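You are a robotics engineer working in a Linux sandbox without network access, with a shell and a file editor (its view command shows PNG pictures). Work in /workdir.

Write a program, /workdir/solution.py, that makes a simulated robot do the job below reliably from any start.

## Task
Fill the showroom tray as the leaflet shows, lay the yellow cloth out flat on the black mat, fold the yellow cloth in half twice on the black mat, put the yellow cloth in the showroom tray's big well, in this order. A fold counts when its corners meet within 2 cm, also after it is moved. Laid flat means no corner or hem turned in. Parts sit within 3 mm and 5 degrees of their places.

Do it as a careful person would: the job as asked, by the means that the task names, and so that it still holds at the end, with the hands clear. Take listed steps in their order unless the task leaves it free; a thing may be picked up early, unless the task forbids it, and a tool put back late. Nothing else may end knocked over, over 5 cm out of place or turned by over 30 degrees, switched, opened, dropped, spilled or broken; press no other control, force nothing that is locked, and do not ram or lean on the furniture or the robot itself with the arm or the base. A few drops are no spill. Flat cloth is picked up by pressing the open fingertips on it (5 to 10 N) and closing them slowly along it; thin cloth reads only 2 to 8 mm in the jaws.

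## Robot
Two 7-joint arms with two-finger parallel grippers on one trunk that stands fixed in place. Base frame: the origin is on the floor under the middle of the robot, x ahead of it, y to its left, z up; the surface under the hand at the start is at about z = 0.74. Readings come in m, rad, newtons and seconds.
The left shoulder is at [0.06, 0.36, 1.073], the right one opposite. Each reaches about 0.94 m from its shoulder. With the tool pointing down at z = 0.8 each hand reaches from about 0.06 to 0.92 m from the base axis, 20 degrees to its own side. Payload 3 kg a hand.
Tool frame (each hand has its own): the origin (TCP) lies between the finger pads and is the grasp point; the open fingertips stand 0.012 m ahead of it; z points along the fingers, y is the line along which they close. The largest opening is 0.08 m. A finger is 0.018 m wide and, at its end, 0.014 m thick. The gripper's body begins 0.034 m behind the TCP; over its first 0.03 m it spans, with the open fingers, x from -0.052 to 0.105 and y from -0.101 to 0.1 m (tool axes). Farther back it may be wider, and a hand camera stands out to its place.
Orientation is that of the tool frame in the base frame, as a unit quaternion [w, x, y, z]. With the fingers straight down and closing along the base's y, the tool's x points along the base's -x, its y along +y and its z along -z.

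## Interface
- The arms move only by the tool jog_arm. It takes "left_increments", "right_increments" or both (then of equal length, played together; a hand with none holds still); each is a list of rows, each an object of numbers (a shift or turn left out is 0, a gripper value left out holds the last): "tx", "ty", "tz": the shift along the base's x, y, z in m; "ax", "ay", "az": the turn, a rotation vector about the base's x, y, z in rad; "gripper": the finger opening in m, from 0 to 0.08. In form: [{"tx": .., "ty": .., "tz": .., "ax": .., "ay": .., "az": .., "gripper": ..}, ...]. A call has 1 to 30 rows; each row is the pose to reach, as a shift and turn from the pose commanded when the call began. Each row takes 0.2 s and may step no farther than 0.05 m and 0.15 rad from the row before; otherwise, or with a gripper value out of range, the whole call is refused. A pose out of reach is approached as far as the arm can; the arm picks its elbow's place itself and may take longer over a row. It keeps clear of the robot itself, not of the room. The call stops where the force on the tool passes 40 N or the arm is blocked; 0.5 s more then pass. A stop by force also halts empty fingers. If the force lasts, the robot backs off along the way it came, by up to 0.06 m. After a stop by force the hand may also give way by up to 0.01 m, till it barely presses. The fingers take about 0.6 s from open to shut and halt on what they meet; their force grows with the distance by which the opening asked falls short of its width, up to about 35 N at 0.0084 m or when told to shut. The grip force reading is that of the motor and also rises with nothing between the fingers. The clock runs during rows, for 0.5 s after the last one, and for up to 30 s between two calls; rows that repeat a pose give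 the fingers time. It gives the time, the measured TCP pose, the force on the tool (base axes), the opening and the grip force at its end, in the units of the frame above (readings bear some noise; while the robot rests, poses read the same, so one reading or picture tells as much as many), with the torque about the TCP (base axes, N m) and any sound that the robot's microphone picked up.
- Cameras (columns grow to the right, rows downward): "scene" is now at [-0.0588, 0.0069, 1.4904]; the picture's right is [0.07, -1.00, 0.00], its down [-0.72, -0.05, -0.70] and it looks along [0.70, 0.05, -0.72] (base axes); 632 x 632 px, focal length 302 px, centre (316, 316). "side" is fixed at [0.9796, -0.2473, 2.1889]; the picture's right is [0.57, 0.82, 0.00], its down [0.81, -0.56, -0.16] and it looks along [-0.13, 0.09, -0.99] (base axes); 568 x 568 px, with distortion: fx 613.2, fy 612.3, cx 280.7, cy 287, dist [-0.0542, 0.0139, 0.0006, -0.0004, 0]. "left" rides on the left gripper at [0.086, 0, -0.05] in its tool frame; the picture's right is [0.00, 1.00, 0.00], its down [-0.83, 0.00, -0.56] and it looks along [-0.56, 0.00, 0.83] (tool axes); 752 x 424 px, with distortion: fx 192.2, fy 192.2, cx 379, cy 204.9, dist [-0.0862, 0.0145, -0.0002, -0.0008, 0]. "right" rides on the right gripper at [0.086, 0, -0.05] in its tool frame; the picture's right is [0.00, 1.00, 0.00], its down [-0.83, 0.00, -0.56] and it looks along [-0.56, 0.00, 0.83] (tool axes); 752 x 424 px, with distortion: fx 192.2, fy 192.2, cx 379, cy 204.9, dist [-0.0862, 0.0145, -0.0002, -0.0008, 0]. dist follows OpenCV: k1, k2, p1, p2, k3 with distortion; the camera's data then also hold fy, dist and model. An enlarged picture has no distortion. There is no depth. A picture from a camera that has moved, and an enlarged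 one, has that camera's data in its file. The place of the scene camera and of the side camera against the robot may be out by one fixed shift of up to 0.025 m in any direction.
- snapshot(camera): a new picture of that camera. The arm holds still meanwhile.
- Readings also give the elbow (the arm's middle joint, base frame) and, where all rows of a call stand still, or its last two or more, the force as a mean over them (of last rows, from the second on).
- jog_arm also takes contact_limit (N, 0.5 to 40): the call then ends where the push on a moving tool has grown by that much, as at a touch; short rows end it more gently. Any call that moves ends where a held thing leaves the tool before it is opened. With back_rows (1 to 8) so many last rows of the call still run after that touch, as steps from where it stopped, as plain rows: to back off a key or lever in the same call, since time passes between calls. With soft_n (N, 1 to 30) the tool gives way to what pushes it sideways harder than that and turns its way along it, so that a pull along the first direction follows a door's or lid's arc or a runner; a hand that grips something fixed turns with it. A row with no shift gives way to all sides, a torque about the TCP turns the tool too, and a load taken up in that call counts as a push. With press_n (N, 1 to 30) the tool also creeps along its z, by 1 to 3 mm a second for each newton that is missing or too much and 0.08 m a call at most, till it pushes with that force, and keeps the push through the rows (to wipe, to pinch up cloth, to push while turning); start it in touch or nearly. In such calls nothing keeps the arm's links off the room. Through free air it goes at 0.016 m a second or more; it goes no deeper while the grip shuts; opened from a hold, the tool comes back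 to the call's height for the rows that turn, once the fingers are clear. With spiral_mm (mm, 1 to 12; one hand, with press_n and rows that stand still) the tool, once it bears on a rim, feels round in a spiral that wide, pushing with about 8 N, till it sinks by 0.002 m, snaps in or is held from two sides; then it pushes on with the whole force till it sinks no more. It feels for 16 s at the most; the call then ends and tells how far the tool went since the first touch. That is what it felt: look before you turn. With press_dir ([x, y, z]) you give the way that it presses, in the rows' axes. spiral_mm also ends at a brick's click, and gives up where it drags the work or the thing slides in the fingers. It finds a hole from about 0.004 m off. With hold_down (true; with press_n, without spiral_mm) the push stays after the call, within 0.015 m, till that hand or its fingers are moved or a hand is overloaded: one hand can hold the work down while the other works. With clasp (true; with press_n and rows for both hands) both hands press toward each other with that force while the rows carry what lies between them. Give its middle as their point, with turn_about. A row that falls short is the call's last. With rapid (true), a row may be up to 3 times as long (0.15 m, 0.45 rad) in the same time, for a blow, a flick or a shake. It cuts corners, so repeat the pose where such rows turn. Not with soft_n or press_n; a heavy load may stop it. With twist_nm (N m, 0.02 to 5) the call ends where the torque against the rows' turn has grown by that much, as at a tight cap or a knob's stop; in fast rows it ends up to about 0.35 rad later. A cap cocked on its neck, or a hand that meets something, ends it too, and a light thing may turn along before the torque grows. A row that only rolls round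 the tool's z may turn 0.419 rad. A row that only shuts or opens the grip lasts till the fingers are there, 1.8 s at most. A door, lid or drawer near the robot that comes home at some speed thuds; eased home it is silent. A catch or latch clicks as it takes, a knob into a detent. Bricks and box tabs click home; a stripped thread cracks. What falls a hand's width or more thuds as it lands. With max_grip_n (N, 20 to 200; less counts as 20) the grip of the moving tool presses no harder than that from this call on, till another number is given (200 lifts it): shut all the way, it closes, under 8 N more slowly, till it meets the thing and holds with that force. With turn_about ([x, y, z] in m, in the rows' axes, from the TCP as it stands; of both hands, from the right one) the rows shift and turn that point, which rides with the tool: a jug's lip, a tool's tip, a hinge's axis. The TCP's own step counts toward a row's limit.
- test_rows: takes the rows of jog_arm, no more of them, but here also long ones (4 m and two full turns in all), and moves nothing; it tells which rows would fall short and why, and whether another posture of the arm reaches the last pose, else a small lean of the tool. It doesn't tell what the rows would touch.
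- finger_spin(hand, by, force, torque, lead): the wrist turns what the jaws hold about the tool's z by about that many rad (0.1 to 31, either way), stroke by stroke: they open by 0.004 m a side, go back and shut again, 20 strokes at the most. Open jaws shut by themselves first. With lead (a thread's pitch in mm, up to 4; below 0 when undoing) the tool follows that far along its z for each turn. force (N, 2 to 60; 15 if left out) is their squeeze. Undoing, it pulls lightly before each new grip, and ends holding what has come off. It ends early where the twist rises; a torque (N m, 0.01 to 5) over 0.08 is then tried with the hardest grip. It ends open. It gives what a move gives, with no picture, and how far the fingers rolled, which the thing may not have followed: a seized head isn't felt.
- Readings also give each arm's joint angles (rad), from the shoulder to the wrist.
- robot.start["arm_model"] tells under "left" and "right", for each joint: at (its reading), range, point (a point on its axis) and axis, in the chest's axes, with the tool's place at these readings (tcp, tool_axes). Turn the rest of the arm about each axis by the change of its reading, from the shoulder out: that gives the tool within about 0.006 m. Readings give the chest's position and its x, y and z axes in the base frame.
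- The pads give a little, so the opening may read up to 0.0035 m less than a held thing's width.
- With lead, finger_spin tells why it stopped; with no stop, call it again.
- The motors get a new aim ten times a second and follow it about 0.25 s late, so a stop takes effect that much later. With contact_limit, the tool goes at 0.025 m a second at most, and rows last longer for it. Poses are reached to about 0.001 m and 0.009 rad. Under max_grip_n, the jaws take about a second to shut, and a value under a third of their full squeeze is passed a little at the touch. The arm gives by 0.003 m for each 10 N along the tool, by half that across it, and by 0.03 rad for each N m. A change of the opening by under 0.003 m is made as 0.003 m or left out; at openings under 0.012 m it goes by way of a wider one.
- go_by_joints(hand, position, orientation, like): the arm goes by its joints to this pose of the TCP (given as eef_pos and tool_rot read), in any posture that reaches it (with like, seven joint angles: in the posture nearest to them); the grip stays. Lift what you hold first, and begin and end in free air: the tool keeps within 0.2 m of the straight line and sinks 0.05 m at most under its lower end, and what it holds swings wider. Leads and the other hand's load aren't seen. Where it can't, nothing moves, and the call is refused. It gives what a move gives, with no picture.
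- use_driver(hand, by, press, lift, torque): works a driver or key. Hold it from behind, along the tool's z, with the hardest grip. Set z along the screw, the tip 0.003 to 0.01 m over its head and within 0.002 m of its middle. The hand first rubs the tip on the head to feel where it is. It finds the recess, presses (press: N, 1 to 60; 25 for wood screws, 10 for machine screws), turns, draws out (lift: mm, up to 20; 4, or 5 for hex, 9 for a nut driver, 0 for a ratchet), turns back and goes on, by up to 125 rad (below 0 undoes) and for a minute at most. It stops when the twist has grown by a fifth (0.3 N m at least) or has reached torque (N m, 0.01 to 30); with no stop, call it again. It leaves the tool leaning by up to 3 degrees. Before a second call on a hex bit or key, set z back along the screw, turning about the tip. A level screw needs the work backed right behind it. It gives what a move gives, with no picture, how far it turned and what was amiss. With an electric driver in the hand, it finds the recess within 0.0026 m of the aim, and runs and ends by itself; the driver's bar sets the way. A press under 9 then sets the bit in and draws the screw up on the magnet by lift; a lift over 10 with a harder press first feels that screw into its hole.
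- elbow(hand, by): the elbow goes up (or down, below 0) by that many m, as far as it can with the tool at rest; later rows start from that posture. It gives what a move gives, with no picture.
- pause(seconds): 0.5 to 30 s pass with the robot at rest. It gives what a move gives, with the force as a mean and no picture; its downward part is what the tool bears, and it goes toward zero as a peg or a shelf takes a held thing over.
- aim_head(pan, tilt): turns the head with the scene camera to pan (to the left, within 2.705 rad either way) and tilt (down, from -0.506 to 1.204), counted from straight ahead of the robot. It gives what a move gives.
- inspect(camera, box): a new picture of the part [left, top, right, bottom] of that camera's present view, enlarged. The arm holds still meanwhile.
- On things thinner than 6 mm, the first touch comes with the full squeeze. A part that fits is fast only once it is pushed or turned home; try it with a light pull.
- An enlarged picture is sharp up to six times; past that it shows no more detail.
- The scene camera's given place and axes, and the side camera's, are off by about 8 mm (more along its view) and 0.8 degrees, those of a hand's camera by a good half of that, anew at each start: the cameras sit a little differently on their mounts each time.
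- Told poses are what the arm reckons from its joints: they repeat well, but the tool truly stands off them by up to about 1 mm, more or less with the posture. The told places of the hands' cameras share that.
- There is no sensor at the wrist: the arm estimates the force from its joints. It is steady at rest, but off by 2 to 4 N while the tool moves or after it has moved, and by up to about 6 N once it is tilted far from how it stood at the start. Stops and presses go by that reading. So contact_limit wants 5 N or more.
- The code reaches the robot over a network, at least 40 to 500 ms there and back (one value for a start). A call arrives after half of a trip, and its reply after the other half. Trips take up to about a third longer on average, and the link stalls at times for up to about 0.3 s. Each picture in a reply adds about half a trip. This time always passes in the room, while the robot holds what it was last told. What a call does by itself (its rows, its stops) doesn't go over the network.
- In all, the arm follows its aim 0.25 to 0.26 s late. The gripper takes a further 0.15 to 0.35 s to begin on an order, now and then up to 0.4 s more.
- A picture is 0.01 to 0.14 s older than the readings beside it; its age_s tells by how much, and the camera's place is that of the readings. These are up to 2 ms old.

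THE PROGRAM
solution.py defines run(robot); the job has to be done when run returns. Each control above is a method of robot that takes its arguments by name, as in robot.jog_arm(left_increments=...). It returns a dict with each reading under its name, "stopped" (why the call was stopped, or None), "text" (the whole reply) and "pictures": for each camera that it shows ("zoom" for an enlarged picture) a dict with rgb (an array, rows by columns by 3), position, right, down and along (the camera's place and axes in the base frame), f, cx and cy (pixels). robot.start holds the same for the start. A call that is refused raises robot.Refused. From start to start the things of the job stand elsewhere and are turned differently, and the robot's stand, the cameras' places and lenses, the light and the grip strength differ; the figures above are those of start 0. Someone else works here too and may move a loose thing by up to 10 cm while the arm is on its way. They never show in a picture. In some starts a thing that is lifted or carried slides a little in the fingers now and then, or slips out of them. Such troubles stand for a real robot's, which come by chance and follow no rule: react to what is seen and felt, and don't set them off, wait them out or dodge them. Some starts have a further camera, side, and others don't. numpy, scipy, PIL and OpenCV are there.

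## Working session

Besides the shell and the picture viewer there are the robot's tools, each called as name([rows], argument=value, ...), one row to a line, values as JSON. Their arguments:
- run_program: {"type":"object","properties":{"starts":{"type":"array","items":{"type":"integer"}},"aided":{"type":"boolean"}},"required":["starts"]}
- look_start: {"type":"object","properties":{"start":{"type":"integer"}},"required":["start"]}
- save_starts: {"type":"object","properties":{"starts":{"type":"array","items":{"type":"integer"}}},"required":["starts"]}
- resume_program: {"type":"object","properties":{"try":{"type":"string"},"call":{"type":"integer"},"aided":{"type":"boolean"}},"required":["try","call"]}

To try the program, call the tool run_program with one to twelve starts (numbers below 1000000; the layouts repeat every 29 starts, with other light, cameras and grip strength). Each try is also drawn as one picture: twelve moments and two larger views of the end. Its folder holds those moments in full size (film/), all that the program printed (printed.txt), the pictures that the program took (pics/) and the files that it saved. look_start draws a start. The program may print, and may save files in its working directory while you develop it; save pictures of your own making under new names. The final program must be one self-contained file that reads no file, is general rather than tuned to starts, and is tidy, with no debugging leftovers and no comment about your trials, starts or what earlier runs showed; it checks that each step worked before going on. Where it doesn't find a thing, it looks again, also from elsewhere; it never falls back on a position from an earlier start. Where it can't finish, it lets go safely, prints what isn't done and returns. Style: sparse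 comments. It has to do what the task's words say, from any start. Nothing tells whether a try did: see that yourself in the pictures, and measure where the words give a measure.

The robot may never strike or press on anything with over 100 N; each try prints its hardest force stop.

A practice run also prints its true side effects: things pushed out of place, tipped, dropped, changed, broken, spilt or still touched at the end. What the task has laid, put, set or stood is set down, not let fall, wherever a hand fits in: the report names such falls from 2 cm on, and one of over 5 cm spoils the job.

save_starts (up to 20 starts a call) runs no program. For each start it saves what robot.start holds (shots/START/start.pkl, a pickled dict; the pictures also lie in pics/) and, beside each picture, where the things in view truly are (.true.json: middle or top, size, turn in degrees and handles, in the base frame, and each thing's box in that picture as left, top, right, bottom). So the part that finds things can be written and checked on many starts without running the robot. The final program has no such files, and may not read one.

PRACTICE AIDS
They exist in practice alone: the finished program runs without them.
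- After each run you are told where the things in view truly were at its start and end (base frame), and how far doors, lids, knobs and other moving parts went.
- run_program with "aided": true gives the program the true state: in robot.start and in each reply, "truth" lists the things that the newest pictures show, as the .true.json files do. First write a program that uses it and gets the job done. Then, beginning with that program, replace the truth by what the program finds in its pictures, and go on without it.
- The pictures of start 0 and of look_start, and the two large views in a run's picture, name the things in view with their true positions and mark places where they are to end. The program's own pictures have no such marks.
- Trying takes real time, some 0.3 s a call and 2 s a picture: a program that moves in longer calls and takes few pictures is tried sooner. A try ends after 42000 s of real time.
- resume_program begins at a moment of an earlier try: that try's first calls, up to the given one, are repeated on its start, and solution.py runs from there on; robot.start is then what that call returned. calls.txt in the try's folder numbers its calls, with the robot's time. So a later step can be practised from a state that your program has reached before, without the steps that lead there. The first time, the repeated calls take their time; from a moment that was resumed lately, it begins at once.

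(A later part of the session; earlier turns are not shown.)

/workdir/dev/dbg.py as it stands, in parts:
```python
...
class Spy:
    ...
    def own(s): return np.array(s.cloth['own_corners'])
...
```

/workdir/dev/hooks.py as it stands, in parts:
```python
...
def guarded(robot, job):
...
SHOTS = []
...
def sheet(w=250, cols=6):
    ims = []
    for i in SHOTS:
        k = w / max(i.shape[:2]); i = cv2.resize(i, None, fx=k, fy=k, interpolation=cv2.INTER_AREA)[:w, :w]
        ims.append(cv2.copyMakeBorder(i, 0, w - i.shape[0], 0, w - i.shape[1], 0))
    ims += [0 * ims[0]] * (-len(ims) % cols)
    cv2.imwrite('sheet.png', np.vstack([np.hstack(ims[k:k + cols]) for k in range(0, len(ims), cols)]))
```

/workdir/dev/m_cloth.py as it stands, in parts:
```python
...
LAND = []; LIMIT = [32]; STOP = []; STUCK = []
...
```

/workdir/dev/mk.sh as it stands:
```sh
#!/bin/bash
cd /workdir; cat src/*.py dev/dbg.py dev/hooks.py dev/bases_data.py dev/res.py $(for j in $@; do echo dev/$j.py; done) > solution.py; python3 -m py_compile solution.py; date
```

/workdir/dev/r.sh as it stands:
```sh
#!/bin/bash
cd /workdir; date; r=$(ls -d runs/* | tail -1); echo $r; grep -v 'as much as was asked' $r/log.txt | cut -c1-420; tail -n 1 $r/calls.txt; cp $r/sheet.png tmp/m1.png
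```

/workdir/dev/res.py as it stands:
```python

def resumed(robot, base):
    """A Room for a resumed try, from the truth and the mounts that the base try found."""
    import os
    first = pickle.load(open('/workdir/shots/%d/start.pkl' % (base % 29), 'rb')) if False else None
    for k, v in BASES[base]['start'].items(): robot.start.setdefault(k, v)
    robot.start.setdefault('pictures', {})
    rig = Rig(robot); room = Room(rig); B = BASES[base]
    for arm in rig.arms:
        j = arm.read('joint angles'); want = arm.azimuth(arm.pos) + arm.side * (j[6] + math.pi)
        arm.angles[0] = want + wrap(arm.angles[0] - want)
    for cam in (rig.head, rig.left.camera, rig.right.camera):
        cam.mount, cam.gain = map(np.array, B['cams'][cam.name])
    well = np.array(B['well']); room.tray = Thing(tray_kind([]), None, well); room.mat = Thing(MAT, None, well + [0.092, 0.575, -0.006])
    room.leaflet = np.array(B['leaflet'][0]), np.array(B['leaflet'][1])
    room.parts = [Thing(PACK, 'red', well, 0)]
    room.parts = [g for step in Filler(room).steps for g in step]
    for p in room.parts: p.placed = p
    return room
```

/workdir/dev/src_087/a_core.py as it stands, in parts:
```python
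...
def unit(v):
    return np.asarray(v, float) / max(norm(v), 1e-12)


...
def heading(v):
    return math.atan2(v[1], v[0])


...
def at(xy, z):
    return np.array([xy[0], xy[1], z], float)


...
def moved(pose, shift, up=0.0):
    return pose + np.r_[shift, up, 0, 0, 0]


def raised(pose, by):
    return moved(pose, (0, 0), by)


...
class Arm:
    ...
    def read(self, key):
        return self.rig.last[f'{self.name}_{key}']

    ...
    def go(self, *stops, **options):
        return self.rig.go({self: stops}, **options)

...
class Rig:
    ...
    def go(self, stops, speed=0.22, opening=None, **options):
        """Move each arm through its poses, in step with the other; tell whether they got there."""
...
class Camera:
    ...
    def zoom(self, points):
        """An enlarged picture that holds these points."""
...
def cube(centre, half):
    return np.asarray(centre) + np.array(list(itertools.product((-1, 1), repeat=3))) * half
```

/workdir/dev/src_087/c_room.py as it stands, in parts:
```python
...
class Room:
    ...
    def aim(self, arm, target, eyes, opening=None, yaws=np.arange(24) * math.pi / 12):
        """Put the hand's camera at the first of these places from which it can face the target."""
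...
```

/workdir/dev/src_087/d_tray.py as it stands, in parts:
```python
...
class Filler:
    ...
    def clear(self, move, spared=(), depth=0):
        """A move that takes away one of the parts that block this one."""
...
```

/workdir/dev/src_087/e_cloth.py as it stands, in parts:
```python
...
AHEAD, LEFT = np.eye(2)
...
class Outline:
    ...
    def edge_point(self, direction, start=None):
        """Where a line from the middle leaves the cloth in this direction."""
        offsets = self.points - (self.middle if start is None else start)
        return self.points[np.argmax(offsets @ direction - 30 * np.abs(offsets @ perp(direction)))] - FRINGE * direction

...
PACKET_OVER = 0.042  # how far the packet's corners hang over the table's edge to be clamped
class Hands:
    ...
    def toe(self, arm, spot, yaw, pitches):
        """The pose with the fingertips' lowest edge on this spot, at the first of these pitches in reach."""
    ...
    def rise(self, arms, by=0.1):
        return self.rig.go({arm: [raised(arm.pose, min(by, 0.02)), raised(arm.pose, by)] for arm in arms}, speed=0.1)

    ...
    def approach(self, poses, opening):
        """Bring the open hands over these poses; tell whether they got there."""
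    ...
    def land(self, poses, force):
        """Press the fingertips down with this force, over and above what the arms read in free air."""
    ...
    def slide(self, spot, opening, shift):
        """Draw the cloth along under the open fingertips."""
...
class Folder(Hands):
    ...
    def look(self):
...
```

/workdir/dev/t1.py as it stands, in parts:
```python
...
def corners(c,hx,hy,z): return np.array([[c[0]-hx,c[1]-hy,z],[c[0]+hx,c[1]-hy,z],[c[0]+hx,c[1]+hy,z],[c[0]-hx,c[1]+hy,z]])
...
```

View /workdir/tmp/m1.png

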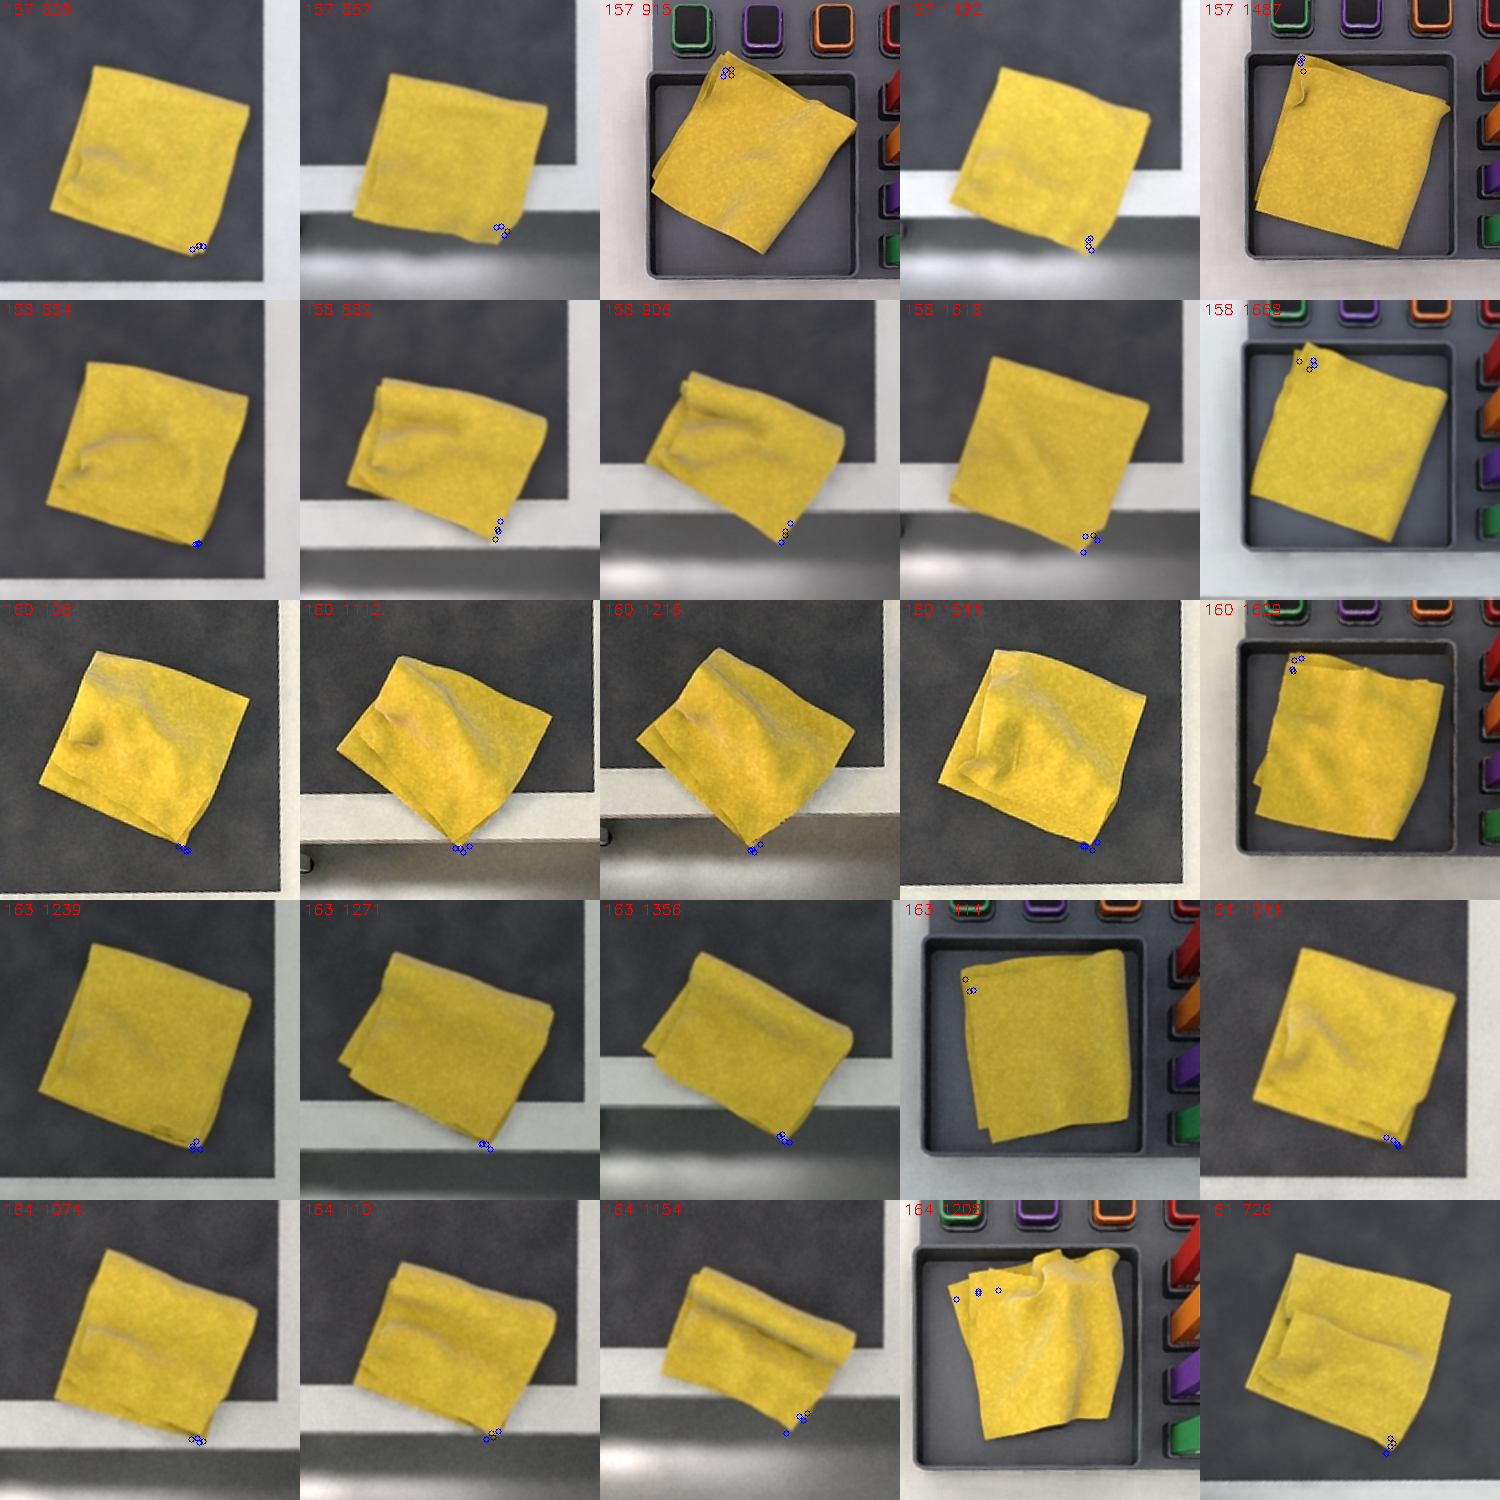

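```bash
cd /workdir && grep 'LOOK f2' runs/088_*/log.txt | sed -E 's/runs.088_start([0-9]+).log.txt:([0-9]+) .* top ([0-9.]+) /\1 \2 top \3 /'; cat dev/w_tow.py | head -40; grep -n 'press.*top\|rub' dev/e_cloth_0*.txt | head
```

```text
157 803 top 0.77 [[577, 119, 746], [576, 120, 743], [574, 125, 743], [576, 116, 745]]
157 832 top 0.763 [[481, 127, 728], [488, 128, 720], [485, 133, 718], [481, 124, 727]]
157 857 top 0.761 [[481, 126, 717], [489, 128, 710], [488, 133, 708], [484, 123, 714]]
157 915 top 0.787 [[730, -310, 783], [726, -315, 783], [725, -308, 782], [731, -315, 787]]
157 1403 top 0.769 [[581, 124, 760], [579, 121, 762], [579, 121, 749], [577, 119, 746]]
157 1432 top 0.768 [[476, 145, 727], [473, 142, 726], [482, 145, 718], [483, 143, 715]]
157 1487 top 0.768 [[722, -290, 757], [723, -292, 768], [719, -290, 766], [712, -293, 768]]
158 854 top 0.769 [[579, 124, 754], [580, 121, 752], [579, 122, 745], [580, 120, 743]]
158 882 top 0.777 [[513, 127, 746], [520, 124, 745], [522, 125, 741], [529, 122, 741]]
158 906 top 0.777 [[479, 146, 744], [485, 142, 743], [488, 142, 739], [495, 138, 739]]
158 1591 top 0.769 [[579, 137, 765], [582, 126, 752], [579, 124, 755], [583, 133, 751]]
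158 1618 top 0.766 [[470, 150, 734], [485, 141, 724], [481, 138, 722], [484, 148, 727]]
158 1668 top 0.769 [[722, -289, 758], [718, -302, 765], [723, -301, 768], [715, -298, 760]]
159 766 top 0.765 [[582, 82, 747], [579, 77, 743], [579, 79, 744], [581, 77, 747]]
159 796 top 0.761 [[479, 114, 723], [484, 109, 712], [480, 112, 715], [478, 110, 721]]
159 852 top 0.77 [[722, -339, 754], [720, -348, 765], [722, -344, 766], [722, -346, 763]]
160 1081 top 0.783 [[594, 252, 752], [593, 248, 750], [590, 245, 743], [591, 244, 743]]
160 1112 top 0.795 [[506, 285, 747], [506, 281, 745], [502, 278, 740], [507, 273, 741]]
160 1137 top 0.795 [[498, 293, 748], [497, 289, 745], [493, 287, 740], [499, 280, 740]]
160 1162 top 0.795 [[495, 296, 748], [494, 292, 744], [490, 290, 740], [496, 283, 740]]
160 1191 top 0.792 [[484, 280, 747], [485, 277, 744], [482, 275, 738], [489, 270, 736]]
160 1215 top 0.792 [[482, 281, 746], [483, 279, 743], [480, 277, 737], [487, 272, 735]]
160 1544 top 0.782 [[584, 242, 747], [587, 250, 745], [587, 248, 745], [591, 238, 749]]
160 1574 top 0.782 [[476, 265, 728], [479, 273, 728], [479, 271, 727], [480, 260, 734]]
160 1629 top 0.774 [[721, -186, 753], [713, -184, 754], [711, -185, 755], [722, -192, 753]]
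161 726 top 0.781 [[576, 76, 749], [585, 70, 756], [582, 73, 743], [589, 73, 745]]
161 753 top 0.78 [[471, 94, 740], [478, 88, 748], [479, 91, 733], [484, 91, 738]]
161 807 top 0.769 [[719, -380, 753], [723, -389, 753], [712, -384, 753], [710, -389, 752]]
163 1239 top 0.763 [[583, 130, 759], [576, 133, 743], [578, 133, 744], [576, 126, 745]]
163 1271 top 0.772 [[515, 146, 754], [516, 150, 741], [515, 151, 741], [511, 143, 741]]
163 1300 top 0.774 [[496, 150, 754], [498, 152, 739], [497, 154, 741], [492, 146, 739]]
163 1327 top 0.774 [[484, 154, 752], [488, 156, 734], [486, 158, 737], [482, 150, 735]]
163 1356 top 0.774 [[480, 155, 749], [486, 157, 731], [484, 159, 734], [479, 151, 733]]
163 1414 top 0.768 [[705, -274, 749], [696, -281, 758], [695, -277, 756], [705, -274, 751]]
164 1044 top 0.772 [[588, 77, 764], [586, 71, 753], [582, 68, 750], [580, 67, 743]]
164 1074 top 0.769 [[518, 82, 759], [519, 77, 748], [516, 75, 744], [517, 72, 741]]
164 1101 top 0.768 [[504, 85, 748], [510, 81, 749], [506, 79, 744], [511, 75, 741]]
164 1127 top 0.775 [[492, 89, 743], [505, 78, 747], [502, 75, 742], [507, 71, 741]]
164 1154 top 0.774 [[478, 91, 740], [492, 80, 745], [489, 77, 740], [495, 73, 737]]
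164 1208 top 0.78 [[702, -319, 749], [707, -338, 751], [709, -338, 755], [710, -355, 762]]

W = dict(inside=0.004, pitch=-0.3, opening=0.032, last=0.35)
def tow(F, cloth):
    arm, room, tray = F.rig.right, F.room, F.room.tray
    near_right, far_right, far_left, near_left = cloth.corners
    way, opening = -unit(far_left + near_left - far_right - near_right), W['opening']
    poses = {arm: F.toe(arm, cloth.edge_point(way) - W['inside'] * way, heading(way), (W['pitch'],))}
    assert F.approach(poses, opening) and F.land(poses, 5.5); trace('landed', F, cam=arm.camera); print(LAND)
    F.press(poses, np.r_[np.arange(opening, 0, -0.005)[1:], 0, 0, 0]); F.rise(poses, 0.012); print('  width', arm.width); trace('held', F, cam=arm.camera)
    middle, grips = F.grips([arm]); way = -perp(along(tray.yaw)); F.where = tray.pos[:2]; floor = tray.pos[2] - F.surface
    assert F.carry(grips, middle + 0.1 * way, 0.012, speed=0.05); trace('tow', F, cam=arm.camera); trace('tow', F)
    for ahead, rise, pitch in (-0.15, 0.008, -0.3), (-0.11, 0.035, -0.2), (-0.02, 0.03, 0), (0.03, 0.022, 0.2), (0.06, 0.014, W['last']):
        g = {arm: (0 * way, np.array([heading(way), pitch, 0]))}; p = F.held(g, tray.pos[:2] + ahead * way, floor + rise)
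        gap = min(room.gaps(arm, p[arm], 0.04, room.parts).values()); print('gap', gap); assert gap > 0.003
        assert F.carry(g, tray.pos[:2] + ahead * way, floor + rise, speed=0.07); trace('tow', F, cam=arm.camera)
        if ahead < 0: trace('tow', F)
    F.let_go([arm])
def job(robot):
    room = resumed(robot, 141); F = Folder(room); F.where = F.home + [-0.07, 0.08]; F.folds = 2
    tow(F, F.look()); F.look(); trace('end', F, F.where)
dev/e_cloth_045.txt:164:        return not self.press(poses, [opening] * 5, force)['stopped']
dev/e_cloth_045.txt:170:        if self.press(poses, np.r_[np.arange(opening, 0, -0.005)[1:], 0, 0, 0], force)['stopped']:
dev/e_cloth_048.txt:190:            if self.press(empty, np.r_[np.arange(opening, 0, -0.005)[1:], 0, 0, 0])['stopped']:
dev/e_cloth_063.txt:190:            if self.press(empty, np.r_[np.arange(opening, 0, -0.005)[1:], 0, 0, 0])['stopped']:
dev/e_cloth_071.txt:185:    def rub(self, arm, *shifts, speed=0.03):
dev/e_cloth_071.txt:191:        if self.press(arms, np.r_[np.arange(next(iter(arms)).opening, 0, -0.005)[1:], 0, 0, 0])['stopped']:
dev/e_cloth_071.txt:269:                self.rub(arm, shift + 0.008 * unit(shift), shift, speed=0.05)
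dev/e_cloth_071.txt:415:                self.rub(hand, stroke[:2])
dev/e_cloth_073.txt:186:    def rub(self, arm, *shifts, speed=0.03):
dev/e_cloth_073.txt:192:        if self.press(arms, np.r_[np.arange(next(iter(arms)).opening, 0, -0.005)[1:], 0, 0, 0])['stopped']:
```

```bash
cd /workdir && ls runs | awk -F_ '{print $1}' | uniq | tr '\n' ' '; grep -l 'slide\|drag' dev/*.py; for f in dev/w.py dev/x.py dev/y.py dev/z.py; do echo == $f; head -c 1500 $f; done
```

```text
003 004 005 006 007 008 009 010 011 012 013 014 015 016 017 018 019 020 021 022 023 024 025 026 027 028 029 030 031 032 033 034 035 036 037 038 039 040 041 042 043 044 045 046 047 048 049 050 051 052 053 054 055 056 057 058 059 060 061 062 063 064 065 066 067 068 069 070 071 072 073 074 075 076 077 078 079 080 081 082 083 084 085 086 087 088 dev/bases_data.py
dev/c12.py
dev/c8.py
dev/cl.py
dev/e8.py
dev/hooks.py
dev/w_clamp.py
dev/y.py
== dev/w.py

def job(robot):
    room = resumed(robot, 141); F = Folder(room); L, R = F.rig.arms; F.surface += 0.04
    def err(poses): return [(round(norm(a.pos - p[:3]) * 1000), round(float(np.abs(a.angles - p[3:]).max()), 2)) for a, p in poses.items()]
    for mx, my in ((0.73, 0.14), (0.73, 0.34), (0.78, 0.24)):
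        hem, fold = np.array([mx - 0.04, my - 0.033]), np.array([mx - 0.165, my - 0.033])
        for pitch in (-0.35,):
            poses = {L: F.toe(L, hem, 0, (-0.3, -0.15)), R: F.toe(R, fold, math.pi, (pitch,))}
            print(mx, my, pitch, 'fits', F.fits(poses), poses[R])
            if poses[R] is None: continue
            print('  approach', F.approach(poses, 0.04), F.rig.go({a: [p] for a, p in poses.items()}, speed=0.1), err(poses))
            middle, grips = F.grips(poses); end = np.array([mx - 0.165, my - 0.09])
            for turn, where, rise in ((0, middle, 0.11), (0.5, middle + 0.03 * AHEAD, 0.11), (1.0, middle + 0.06 * AHEAD, 0.11), (QUARTER, end + 0.2 * AHEAD, 0.11), (QUARTER, end, 0.0)):
                g = {a: (rot_z(turn)[:2, :2] @ o, an + [turn, 0, 0]) for a, (o, an) in grips.items()}
                p = F.held(g, where, rise); print('  ', turn, F.rig.go({a: [q] for a, q in p.items()}, speed=0.15), err(p), [np.round(q[3:], 2) for q in p.values()])
        F.withdraw(); room.park(L)
        angles = np.array([-QUARTER, 0, 0.9]); z = tool_rot(angles)[:, 2]
        pose = np.r_[np.array([mx - 0.225, my - 0.09, 0.747]) - TIP * z, angles]; back = pose - == dev/x.py

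def corners(tag, room, cam=None, keep=True):
    v = cam.snap() if cam else room.rig.head.zoom(cube(at(room.mat.pos[:2] - [0.09, 0.05], 0.8), [0.12, 0.18, 0.1]))
    im = v.rgb[..., ::-1].copy()
    if cam: im = im[:, 164:588].copy()
    cv2.putText(im, '%s %.0f' % (tag, SPY[0].t), (5, 30), 0, 1.0, (0, 0, 255), 2); SHOTS.append(im); sheet(330, 4)
    print('%.0f' % SPY[0].t, tag, np.round(SPY[0].own() * 1000).astype(int).tolist(), gaps4(), 'w', [a.width for a in room.rig.arms])
    return v
def anchor_peel(F, edge, ahead, draw=0.018, opening=0.046, inside=0.003, force=7):
    L = F.rig.left
    pose = F.toe(L, edge - (inside + 0.014 + opening / 2) * ahead, heading(ahead) + QUARTER, (0,))
    assert F.touch_down(None, {L: pose}, opening, force)
    ws = np.linspace(opening, opening - draw, 5)[1:]
    rows = [{'gripper': float(w), 'tx': float((w - opening) / 2 * ahead[0]), 'ty': float((w - opening) / 2 * ahead[1])} for w in np.r_[ws, ws[-1], ws[-1]]]
    L.opening = ws[-1]; F.rig.jog({L: rows}, press_n=force, press_dir=[0, 0, -1], max_grip_n=200)
    F.rise([L])
def verbose(rig):
    plain = rig.jog
    def f(rows, **o):
        r = plain(rows, **o)
        if VERB[0]:
            for a in rows: print('      %.1f' % r['time_s'], a.name, len(rows[a]), o.get('press_n', ''), a.pos, np.round(a.angles, 2), 'F', a.read('ft_force'), 'J', np.round(a.read('joint angles'), 2), r['text'][-160:].replace('\n', '|') if r['stopped'] else '')
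        return r
    rig.jog = f
VERB = [True]
def== dev/y.py

K = dict(path=((0.2, 0.145, 0.15), (0.135, 0.115, 0.08), (0.03, 0.022, 0.1), (0, 0.009, 0.06)), tilt=0.2, opening=0.032, outside=-0.014, roll=0.0, force=5.5, stow=True, draw=0.011, side=0.0035, inside=0.003, pitch=-0.3)
def trace(tag, F, c=None, cam=None):
    arm = F.rig.right
    v = cam.snap() if cam else F.rig.head.zoom(cube(at(F.grips([arm])[0] + [0.03, 0.0] if c is None else c, 0.8), [0.08, 0.14, 0.09]))
    im = v.rgb[..., ::-1].copy()
    if cam: im = im[100:, 214:538].copy()
    cv2.putText(im, '%s %.0f' % (tag, SPY[0].t), (5, 30), 0, 1.0, (0, 0, 255), 2); SHOTS.append(im); sheet()
    print('%.0f' % SPY[0].t, '  ', tag, np.round(SPY[0].own() * 1000).astype(int).tolist(), 'max', gaps4().max())
def lay2(F, grips, end, way, length, tilt, drag=0.04):
    trace('hang', F, cam=F.rig.left.camera)
    for back, rise, speed in K['path']:
        assert F.carry(grips, end - back * way, rise, K['tilt'] * at(perp(way), 0), speed=speed)
        trace('lay', F, cam=F.rig.left.camera)
    return True
def peel2(F, edge, ahead):
    arm = F.rig.left
    poses = {arm: F.toe(arm, edge - 0.043 * ahead, heading(ahead) + QUARTER, (0,))}
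    assert F.fits(poses) and F.approach(poses, 0.052) and F.land(poses, 5.5)
    F.press(poses, np.r_[np.linspace(0.052, 0.052 - K['draw'], 4)[1:], [0.052 - K['draw']] * 2], ahead / 2); F.rise(poses)
def fold2(F, cloth):
    left, right = F.rig.arms
    near_right, far_right, far_left, near_left = cloth.corners
    ahead = -perp(unit(far_left + near_left== dev/z.py

def job(robot):
    room = resumed(robot, 141); F = Folder(room); F.where = F.home; F.fronts = [room.mat.pos[0] - 0.22]; F.over_edge = True
    LIMIT[0] = 14
    F.finish(); clear_hands(room); return 'done'
def run(robot): guarded(robot, job)
```

```bash
cd /workdir && cat dev/addbase.py dev/callat.py; python3 dev/callat.py 088_start164:1044 088_start164:924 088_start163:1239 088_start160:1081 088_start160:961 088_start162:384; sed -n 1,200p src/c_room.py
```

```text
import pickle,glob,json,numpy as np
exec(open('/workdir/dev/bases_data.py').read())
for f in glob.glob('/workdir/runs/*/base.pkl'):
    s=int(f.split('start')[1].split('/')[0]); b=pickle.load(open(f,'rb'))
    BASES[s]=json.loads(json.dumps(b,default=lambda a:np.asarray(a).tolist()))
open('/workdir/dev/bases_data.py','w').write('\nBASES = '+repr(BASES)+'\n'); print(list(BASES))
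import sys,re
for spec in sys.argv[1:]:
    run,t=spec.split(':'); L=open(f'/workdir/runs/{run}/calls.txt').read().split('\n')
    print(run,*[l[:60] for l in L if (m:=re.search(r'(\d+\.?\d*) s',l)) and abs(float(m.group(1))-float(t))<2.5],sep='\n   ')
088_start164
   498 1043.9 s jog_arm
   499 1044.2 s inspect
088_start164
   451 923.8 s jog_arm
   452 924.0 s inspect
088_start163
   533 1238.7 s jog_arm
   534 1239.1 s inspect
088_start160
   504 1081.0 s jog_arm
   505 1081.3 s inspect
088_start160
   456 959.0 s jog_arm
   457 961.2 s jog_arm
   458 961.5 s inspect
088_start162
   225 383.6 s jog_arm
   226 385.6 s jog_arm


# ---------------------------------------------------------------- what is where, and ways through it

STOCK = [(PACK, colour) for colour in ORDER] + [(WATCH, colour) for colour in ORDER] + \
    [(CHARGER, 'blue')] * 4 + [(BOTTLE, 'sky')]
LENS_PLACE = np.array([0.086, 0, -0.05])
LENS_AXIS = np.array([-0.56, 0, 0.83])
LEAFLET_END, WALL = 0.45, -0.32


def walls(centre, half, radius, height):
    points = skin((*half, 0), radius)
    return np.unique(points[rim_distance(points[:, :2], half, radius) > -0.001], axis=0) + at(centre, height)


TRAY_SKIN = np.concatenate([lattice(np.linspace(-0.087, 0.25, 21), np.linspace(-0.168, 0.088, 16), [0]),
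                            walls((0, 0), (0.087, 0.089), 0, 0.02), walls(RINGS[4], (0.017, 0.017), 0.017, 0.013),
                            *(walls(slot, (0.014, 0.022), 0, 0.013) for slot in SLOTS.values())])

# low and high corners of the boxes that make up one half of the hand, in its own frame
BODY = np.array([[[-0.052, 0, -0.126], [0.034, 0.101, -0.034]], [[0, 0, -0.086], [0.105, 0.028, -0.034]],
                 [[-0.058, 0, -0.24], [0.058, 0.058, -0.105]]])
FINGER = np.array([[[-0.009, 0, -0.002], [0.009, 0.015, TIP]], [[-0.0105, 0, -0.016], [0.0105, 0.02, -0.002]],
                   [[-0.0105, 0, -0.034], [0.0105, 0.028, -0.016]]])
BODY_CORNERS = np.concatenate([lattice(box[:, 0], box[1, 1] * np.array([-1, 1]), box[:, 2]) for box in BODY])


def box_gap(points, low, high):
    gaps = [np.maximum(low[k] - points[..., k], points[..., k] - high[k]) for k in range(3)]
    return np.maximum(np.maximum(gaps[0], gaps[1]), gaps[2])


class Room:
    def __init__(self, rig):
        self.rig = rig
        self.table = 0.74
        self.tray = self.leaflet = self.mat = None
        self.parts, self.fronts = [], []

    # -- free space

    @property
    def front(self):
        """How far ahead the table begins."""
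        return float(np.median(self.fronts or [self.mat.pos[0] - MAT.half[0] - 0.04]))

    def off_mat(self, xy):
        return rim_distance((xy - self.mat.pos[:2]) @ self.mat.rot[:2, :2], MAT.half, 0)

    def off_tray(self, xy):
        return rim_distance((xy - self.tray.pos[:2]) @ self.tray.rot[:2, :2] - PLATE_MIDDLE, PLATE_HALF, 0)

    def floor(self, xy):
        return self.table + TRAY_FLOOR * (self.off_tray(xy) < 0)

    def clearance(self, points):
        """How far these points keep from the table, and from the leaflet and the wall by the tray."""
        gap = points[..., 2] - self.table - 0.002
        if self.fronts:
            gap = np.maximum(gap, self.front - 0.01 - points[..., 0])
        if self.leaflet:
            foot, normal = self.leaflet
            side = points[..., 1] - foot[1]
            gap = np.min([gap, np.maximum((points - foot) @ normal, side - LEAFLET_END), side - WALL], axis=0)
        return gap

    def gaps(self, arm, poses, opening, parts, load=None):
        """For each pose, how far the hand and its load keep from each of the parts, and (None) from the rest."""
        poses = np.asarray(poses, float).reshape(-1, 6)
        rots, wrist = tool_rot(poses[:, 3:]), arm.wrist(poses)
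        corners = poses[:, None, :3] + BODY_CORNERS @ rots.transpose(0, 2, 1)
        rest = np.minimum(self.clearance(corners).min(1), self.clearance(wrist) - 0.07) - 0.005
        skins = {part: part.world(part.kind.skin) for part in parts}
        skins[None] = self.tray.world(TRAY_SKIN) if self.tray else np.zeros((1, 3))
        low, high = poses[:, :3].min(0) - [0.25, 0.25, 0.12], poses[:, :3].max(0) + 0.25
        gaps = {}
        for owner, points in skins.items():
            points = points[((points > low) & (points < high)).all(1)]
            local = ((points - poses[:, None, :3]) @ rots).astype(np.float32)
            gap = np.linalg.norm(points[::4] - wrist[:, None], axis=-1).min(1, initial=1) - 0.07
            if load:
                gap = np.minimum(gap, box_gap((local - load.pos) @ load.rot, -load.kind.half, load.kind.half).min(1, initial=1))
            local[..., 1] = np.abs(local[..., 1])
            for box in np.r_[BODY, FINGER + [0, opening / 2, 0]].astype(np.float32):
                wide = 0.003 * bool(owner and owner.kind.tall and box[0, 2] < -0.05)
                gap = np.minimum(gap, box_gap(local, *box).min(1, initial=1) - wide)
            gaps[owner] = gap
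        gaps[None] = np.minimum(gaps[None], rest)
        return gaps

    def gap(self, arm, poses, opening, parts=None, load=None):
        apart = np.linalg.norm(np.reshape(poses, (-1, 6))[:, :2] - self.rig.other(arm).pos[:2], axis=1) - 0.24
        return np.min([apart, *self.gaps(arm, poses, opening, self.parts if parts is None else parts, load).values()], axis=0)

    def route(self, arm, start, end, heights, *shape):
        """Stops from over the start to over the end, at the first of these heights that has a free way."""
        vias = lattice(np.arange(0.55, 0.9, 0.05), (start[1] + end[1]) / 2 + np.arange(-0.25, 0.26, 0.05), [0])[:, :2]
        detour = np.linalg.norm(vias - start[:2], axis=1) + np.linalg.norm(vias - end[:2], axis=1)
        for z in heights:
            a, b = level(start, z), level(end, z)
            ways = [[a, b]]
            for via in vias[np.argsort(detour)][:25]:
                ways += [[a, np.r_[via, z, (a[3:] + b[3:]) / 2], b], [a, np.r_[via, a[2:]], np.r_[via, b[2:]], b]]
            needed = min(0.008, self.gap(arm, [a, b], *shape).min() - 0.001)
            spare = min(0.008, arm.slack([a, b]).min() - 0.002)
            if needed < 0.001:
                continue
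            for way in ways:
                poses = np.concatenate([np.linspace(p, q, 1 + row_count(q - p, 0.05)) for p, q in zip(way, way[1:])])
                if arm.slack(poses).min() >= spare and all(self.gap(arm, some, *shape).min() >= needed
                                                           for some in (poses[::5], poses)):
                    return way
        return None

    def travel(self, arm, end, opening=None):
        """Take the empty hand over everything to this pose."""
        self.untwist(arm)
        z = max(min(arm.pos[2], end[2]), self.table + 0.11)
        way = self.route(arm, arm.pose, end, (z, z + 0.05, z + 0.1), opening or arm.opening)
        if way is None:
            return False
        if arm.pos[2] < way[0][2] - 0.002:
            if not arm.go(way[0]):
                return False
        return arm.go(*way[1:-1], *([way[-1]] if end[2] < way[-1][2] - 0.002 else []), end, opening=opening)

    def untwist(self, arm):
        """Bring a shoulder or wrist that has wound itself up back into the plain posture."""
        joints = arm.read('joint angles')
        if abs(joints[2]) > 1.2 or abs(joints[4]) > 1.6 or arm.angles[1] > 1:
            high = level(arm.pose, max(arm.pos[2], self.table + 0.24))
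            arm.go(high)
            high[:2], high[4:] = arm.shoulder[:2] + 0.62 * along(arm.azimuth(high)), 0
            try:
                arm.settle(high)
            except self.rig.robot.Refused:
                pass

    def berth(self, arm):
        return np.array([0.6, 0.55 if arm.side > 0 else self.tray.pos[1] - 0.06, self.table + 0.24])

    def park(self, arm):
        end = np.r_[self.berth(arm), 0, 0, 0]
        end[3] = arm.azimuth(end) + arm.side * np.clip(arm.side * (arm.angles[0] - arm.azimuth(arm.pos)), 0, 4.5)
        if norm(arm.pos - end[:3]) > 0.02:
            self.travel(arm, end)

    # -- looking

    def aim(self, arm, target, eyes, opening=None, yaws=np.arange(24) * math.pi / 12):
        """Put the hand's camera at the first of these places from which it can face the target."""
        for eye in eyes:
            angles = lattice(yaws, (0, 0.2, 0.4, 0.6, 0.75), [0])
            rots = tool_rot(angles)
            poses = arm.unwrap(np.c_[eye - rots @ LENS_PLACE, angles])
            off = np.arccos(np.clip(rots @ LENS_AXIS @ unit(target - eye), -1, 1))
            good = (off < 0.3) & (arm.slack(poses) > 0.012) & (poses[:, 2] > self.table + 0.1) & \
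                (self.gap(arm, poses, 0.08) > 0.008)
            cost = np.where(good, off + 0.15 * np.abs(poses[:, 3] - arm.angles[0]), np.inf)
            if good.any() and self.travel(arm, poses[np.argmin(cost)], opening):
                return True
        return False

    def look_down(self, arm, spot, half, over=0.3 * UP):
        target = at(spot, self.table)
        back = at(unit(arm.shoulder[:2] - target[:2]), 0)
        if self.aim(arm, target, [target + over + back * d for d in (0, 0.05, 0.1, 0.18, 0.26)], opening=0.08):
            return [arm.camera.zoom(cube(target, [half, half, 0]))]
        return []

    def find_tray(self):
        """Find the tray, and from several sides of it the right camera's mount error."""
        rig, arm = self.rig, self.rig.right
        balance(rig.head.whole or rig.head.snap())
        self.park(rig.left)
        for spot in ((0.74, -0.33), (0.72, -0.15), (0.6, -0.4), (0.7, 0.05)):
            self.aim(arm, at(spot, self.table), [at(spot, self.table + 0.32) - [0.1, 0, 0]])
            balance(arm.camera.snap())
            self.tray = find_tray(arm.camera.whole, self.table, tray_kind(FLOORS.values()))
            if self.tray:
                break
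        else:
            raise Trouble('the tray was not found')
        self.tray.pos[2] = self.table + TRAY_FLOOR
        self.leaflet = self.tray.world([0.255, 0, 0]), self.tray.rot @ [-0.9, 0, 0.44]
        views = [arm.camera.whole]
        self.tray.pos[2] = self.touch(arm, self.tray.world([0, -0.02, 0]), self.tray.yaw - math.pi / 2)
        self.table = self.tray.pos[2] - TRAY_FLOOR
        for marks, turn, out in ((FLOORS, 0, 0.03), (LABELS, 0, 0.04), (LABELS, -1, 0.06), (FLOORS, -1, 0.12),
                                 (FLOORS, -2, 0.12), (FLOORS, -2, -0.01), (FLOORS, -3, 0.1), (LABELS, -3, 0.06)):
            row, yaw = self.tray.world([mark[0] for mark in marks.values()]).reshape(-1, 3), self.tray.yaw + turn * QUARTER
            eye = row.mean(0) + at(out * along(yaw), 0.18)
            if self.aim(arm, row.mean(0), [eye - [back, 0, 0] for back in (0, 0.02, 0.05)], yaws=yaw + np.array([0, -0.3, 0.3])):
                views.append(arm.camera.zoom(row + cube([0, 0, 0], 0.012)[:, None]))
        self.tray.kind = tray_kind([*FLOORS.values(), *LABELS.values()])
        fit([self.tray], views, cameras=[arm.camera], reaches=(0.012, 0.012, 0.008, 0.005, 0.003, 0.002, 0.001, 0.001))
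        if self.tray.support < 0.7:
            raise Trouble('the tray could not be measured')
```

```bash
cd /workdir && python3 dev/addbase.py && cat > dev/u5.py <<'EOF'

def side_look(F, p):
    arm = F.rig.left; v = F.rig.head.zoom(cube(at(p, 0.755), [0.04, 0.06, 0.03])); SHOTS.append(v.rgb[..., ::-1].copy()); sheet()
def pat(F, cloth, inside=0.012, opening=0.0):
    arm = F.rig.left; c = cloth.corners[0]; way = unit(cloth.middle - c)
    poses = {arm: F.toe(arm, c + inside * way, heading(way) + math.pi, (0,))}
    assert F.approach(poses, opening) and F.land(poses, 4); print(LAND); LAND.clear(); F.rise([arm], 0.05)
def job(robot):
    room = resumed(robot, 164); F = Folder(room); F.where = np.array([0.664, 0.109]); F.folds = 2
    cloth = F.look(); side_look(F, cloth.corners[0])
    pat(F, cloth); cloth = F.look(); side_look(F, cloth.corners[0])
    F.slide(cloth.middle - [0.02, 0.01], 0.04, np.array([-0.05, 0])); cloth = F.look()
    F.slide(cloth.middle - [0.02, 0.01], 0.04, np.array([room.front - PACKET_OVER - cloth.corners[0][0], 0])); cloth = F.look(); side_look(F, cloth.corners[0])
    return 'done'
def run(robot): guarded(robot, job)
EOF
dev/mk.sh m_cloth u5
```

```text
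[70, 73, 65, 75, 68, 104, 102, 101, 105, 131, 125, 116, 123, 118, 119, 132, 141, 122, 151, 156, 152, 147, 150, 148, 155, 145, 157, 164, 163, 160, 158, 159, 161]
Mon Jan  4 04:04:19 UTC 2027
```

resume_program(try="088_start164", call=499, aided=true)

```text
start 164: the program ran to its end; ended at 1130 s after 39 calls; force stops 1, the hardest at 40 N; side effects: none; picture: runs/089_start164/film.png
truly, at the start (base frame, m): small cleaner bottle middle [0.609, -0.029, 0.78], turned 157.0 degrees; round watch charger middle [0.826, -0.169, 0.746], turned 31.0 degrees; green watch head middle [0.708, -0.24, 0.745], turned -86.0 degrees; green strap pack middle [0.754, -0.155, 0.772], turned -38.0 degrees; round watch charger middle [0.689, -0.085, 0.746], turned -61.0 degrees; purple watch head middle [0.626, -0.103, 0.745], turned -92.0 degrees; purple strap pack middle [0.689, -0.153, 0.772], turned 107.0 degrees; round watch charger middle [0.552, -0.104, 0.746], turned 155.0 degrees; orange watch head middle [0.571, -0.171, 0.745], turned -92.0 degrees; orange strap pack middle [0.873, -0.111, 0.772], turned -171.0 degrees; round watch charger middle [0.816, -0.237, 0.746], turned 160.0 degrees; red watch head middle [0.648, -0.214, 0.745], turned 173.0 degrees; red strap pack middle [0.802, -0.061, 0.772], turned -152.0 degrees; yellow cloth middle [0.71, 0.222, 0.761], its own corners [[0.738, 0.298, 0.743], [0.691, 0.224, 0.743], [0.661, 0.117, 0.743], [0.657, 0.27, 0.743]], 27% lying open; black mat top [0.73, 0.19, 0.742], turned -90.0 degrees; showroom tray's big well top [0.638, -0.385, 0.748], turned -90.0 degrees
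truly, at the end (base frame, m): small cleaner bottle middle [0.847, -0.526, 0.788], turned 157.0 degrees; round watch charger middle [0.848, -0.475, 0.754], turned -133.0 degrees; green watch head middle [0.771, -0.331, 0.753], turned -90.0 degrees; green strap pack middle [0.573, -0.52, 0.78], turned -91.0 degrees; round watch charger middle [0.847, -0.425, 0.754], turned -60.0 degrees; purple watch head middle [0.77, -0.394, 0.753], turned -90.0 degrees; purple strap pack middle [0.619, -0.52, 0.78], turned 90.0 degrees; round watch charger middle [0.848, -0.376, 0.754], turned 124.0 degrees; orange watch head middle [0.769, -0.456, 0.753], turned -90.0 degrees; orange strap pack middle [0.662, -0.52, 0.78], turned 90.0 degrees; round watch charger middle [0.848, -0.324, 0.754], turned -170.0 degrees; red watch head middle [0.77, -0.518, 0.753], turned -91.0 degrees; red strap pack middle [0.706, -0.52, 0.78], turned 90.0 degrees; yellow cloth middle [0.594, 0.11, 0.747], its own corners [[0.483, 0.066, 0.711], [0.502, 0.062, 0.732], [0.567, 0.07, 0.744], [0.579, 0.067, 0.743]], 32% lying open; black mat top [0.73, 0.19, 0.742], turned -90.0 degrees; showroom tray's big well top [0.638, -0.385, 0.748], turned -90.0 degrees
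done
```

```bash
cd /workdir && dev/r.sh
```

```text
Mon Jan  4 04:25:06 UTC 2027
runs/089_start164
1045 LOOK f2 28% at [664 109] sides [137 143 138 138] diag [194 199] dent 1 bulge 6 | open 0.27 gaps [13  6  7 25 18 12] top 0.772 [[588, 77, 764], [586, 71, 753], [582, 68, 750], [580, 67, 743]]
['4:4.1/2.2']
1072 LOOK f2 28% at [664 109] sides [139 141 139 139] diag [195 200] dent 1 bulge 6 | open 0.27 gaps [ 3  8  3 13 10 11] top 0.771 [[586, 75, 751], [585, 72, 751], [581, 68, 746], [580, 67, 743]]
1100 LOOK f2 31% at [633 110] sides [153 147 144 132] diag [207 200] dent 4 bulge 15 | open 0.29 gaps [ 4 36  2 40 39 37] top 0.765 [[539, 68, 745], [542, 70, 744], [578, 68, 744], [579, 67, 743]]
1129 LOOK f2 34% at [587 109] sides [164 145 161 123] diag [219 202] dent 16 bulge 20 | open 0.32 gaps [ 29  67  12 101  90  78] top 0.766 [[483, 66, 711], [502, 62, 732], [567, 70, 744], [579, 67, 743]]
538 1129.9 s inspect
```

View /workdir/tmp/m1.png

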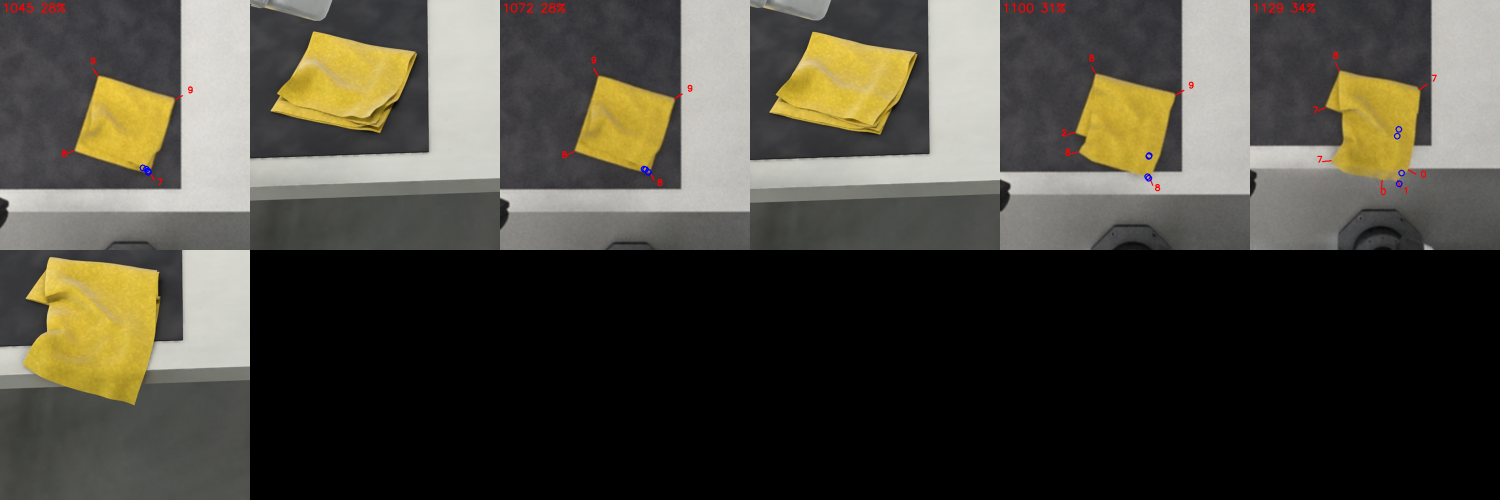

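```bash
cd /workdir && cat > dev/u6.py <<'EOF'

def side_look(F, p):
    v = F.rig.head.zoom(cube(at(p, 0.755), [0.04, 0.06, 0.03])); SHOTS.append(v.rgb[..., ::-1].copy())
    v = F.rig.right.camera.zoom(cube(at(p, 0.755), [0.07, 0.07, 0.03])); SHOTS.append(v.rgb[..., ::-1].copy()); sheet(370, 4)
    print('   ', np.round(SPY[0].own() * 1000).astype(int).tolist(), SPY[0].cloth['lies_open'], F.rig.left.read('ft_force'))
def push(F, cloth, spot, yaw, way, by, opening, pitches, gap=0.0015, speed=0.03, steps=3):
    arm = F.rig.left
    poses = {arm: F.toe(arm, spot, yaw, pitches)}; print(poses[arm])
    assert F.approach(poses, opening) and F.land(poses, 4); print(LAND); LAND.clear()
    m = at(cloth.middle - 0.04 * AHEAD, 0.75); F.room.aim(F.rig.right, m, [m + [0, -0.26, 0.17], m + [0, -0.3, 0.2]])
    start = raised(arm.pose, gap); arm.go(start)
    for k in range(1, steps + 1):
        arm.go(moved(start, -by * k / steps * way), speed=speed); side_look(F, cloth.middle - 0.04 * AHEAD)
    arm.go(raised(arm.pose, 0.004), moved(arm.pose, 0.015 * way, 0.008), speed=0.03)
def job(robot):
    room = resumed(robot, 164); F = Folder(room); F.where = np.array([0.664, 0.109]); F.folds = 2
    cloth = F.look(); SHOTS.clear()
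    TEST(F, cloth)
    cloth = F.look(); sheet(370, 4)
    return 'done'
def run(robot): guarded(robot, job)
EOF
cat > dev/v.py <<'EOF'

def TEST(F, cloth):
    way = unit(cloth.ahead + AHEAD)
    push(F, cloth, cloth.edge_point(way) + 0.02 * way, heading(cloth.ahead) + math.pi, way, 0.13, 0.06, (0, -0.15, -0.3))
EOF
dev/mk.sh m_cloth u6 v
```

```text
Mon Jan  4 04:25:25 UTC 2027
```

resume_program(try="088_start164", call=499, aided=true)

```text
start 164: the program ran to its end; ended at 1081 s after 25 calls; force stops 0; side effects: none; picture: runs/090_start164/film.png
truly, at the start (base frame, m): small cleaner bottle middle [0.609, -0.029, 0.78], turned 157.0 degrees; round watch charger middle [0.826, -0.169, 0.746], turned 31.0 degrees; green watch head middle [0.708, -0.24, 0.745], turned -86.0 degrees; green strap pack middle [0.754, -0.155, 0.772], turned -38.0 degrees; round watch charger middle [0.689, -0.085, 0.746], turned -61.0 degrees; purple watch head middle [0.626, -0.103, 0.745], turned -92.0 degrees; purple strap pack middle [0.689, -0.153, 0.772], turned 107.0 degrees; round watch charger middle [0.552, -0.104, 0.746], turned 155.0 degrees; orange watch head middle [0.571, -0.171, 0.745], turned -92.0 degrees; orange strap pack middle [0.873, -0.111, 0.772], turned -171.0 degrees; round watch charger middle [0.816, -0.237, 0.746], turned 160.0 degrees; red watch head middle [0.648, -0.214, 0.745], turned 173.0 degrees; red strap pack middle [0.802, -0.061, 0.772], turned -152.0 degrees; yellow cloth middle [0.71, 0.222, 0.761], its own corners [[0.738, 0.298, 0.743], [0.691, 0.224, 0.743], [0.661, 0.117, 0.743], [0.657, 0.27, 0.743]], 27% lying open; black mat top [0.73, 0.19, 0.742], turned -90.0 degrees; showroom tray's big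 well top [0.638, -0.385, 0.748], turned -90.0 degrees
truly, at the end (base frame, m): small cleaner bottle middle [0.847, -0.526, 0.788], turned 157.0 degrees; round watch charger middle [0.848, -0.475, 0.754], turned -133.0 degrees; green watch head middle [0.771, -0.331, 0.753], turned -90.0 degrees; green strap pack middle [0.573, -0.52, 0.78], turned -91.0 degrees; round watch charger middle [0.847, -0.425, 0.754], turned -60.0 degrees; purple watch head middle [0.77, -0.394, 0.753], turned -90.0 degrees; purple strap pack middle [0.619, -0.52, 0.78], turned 90.0 degrees; round watch charger middle [0.848, -0.376, 0.754], turned 124.0 degrees; orange watch head middle [0.769, -0.456, 0.753], turned -90.0 degrees; orange strap pack middle [0.662, -0.52, 0.78], turned 90.0 degrees; round watch charger middle [0.848, -0.324, 0.754], turned -170.0 degrees; red watch head middle [0.77, -0.518, 0.753], turned -91.0 degrees; red strap pack middle [0.706, -0.52, 0.78], turned 90.0 degrees; yellow cloth middle [0.6, 0.116, 0.751], its own corners [[0.523, 0.089, 0.75], [0.526, 0.089, 0.749], [0.522, 0.087, 0.745], [0.524, 0.084, 0.741]], 21% lying open; black mat top [0.73, 0.19, 0.742], turned -90.0 degrees; showroom tray's big well top [0.638, -0.385, 0.748], turned -90.0 degrees
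done
```

```bash
cd /workdir && dev/r.sh
```

```text
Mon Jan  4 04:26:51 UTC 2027
runs/090_start164
1045 LOOK f2 28% at [664 109] sides [137 142 138 140] diag [195 199] dent 1 bulge 6 | open 0.27 gaps [13  6  7 25 18 12] top 0.772 [[588, 77, 764], [586, 71, 753], [582, 68, 750], [580, 67, 743]]
[0.753  0.0956 0.7548 2.8495 0.     0.    ]
['4:5.5/-0.4']
    [[581, 77, 758], [583, 72, 750], [579, 69, 745], [578, 67, 743]] 0.22 [4.9, -1.1, -0.4]
    [[560, 84, 751], [567, 80, 749], [564, 78, 744], [566, 75, 743]] 0.16 [3.5, 1.1, -0.5]
    [[517, 93, 748], [525, 88, 747], [522, 87, 741], [524, 84, 741]] 0.16 [3.1, -0.4, -1.5]
1081 LOOK f2 23% at [598 116] sides [112 143 104 137] diag [165 188] dent 0 bulge 8 | open 0.21 gaps [ 3  6  5 10  5 10] top 0.772 [[523, 89, 750], [526, 89, 749], [522, 87, 745], [524, 84, 741]]
524 1080.8 s inspect
```

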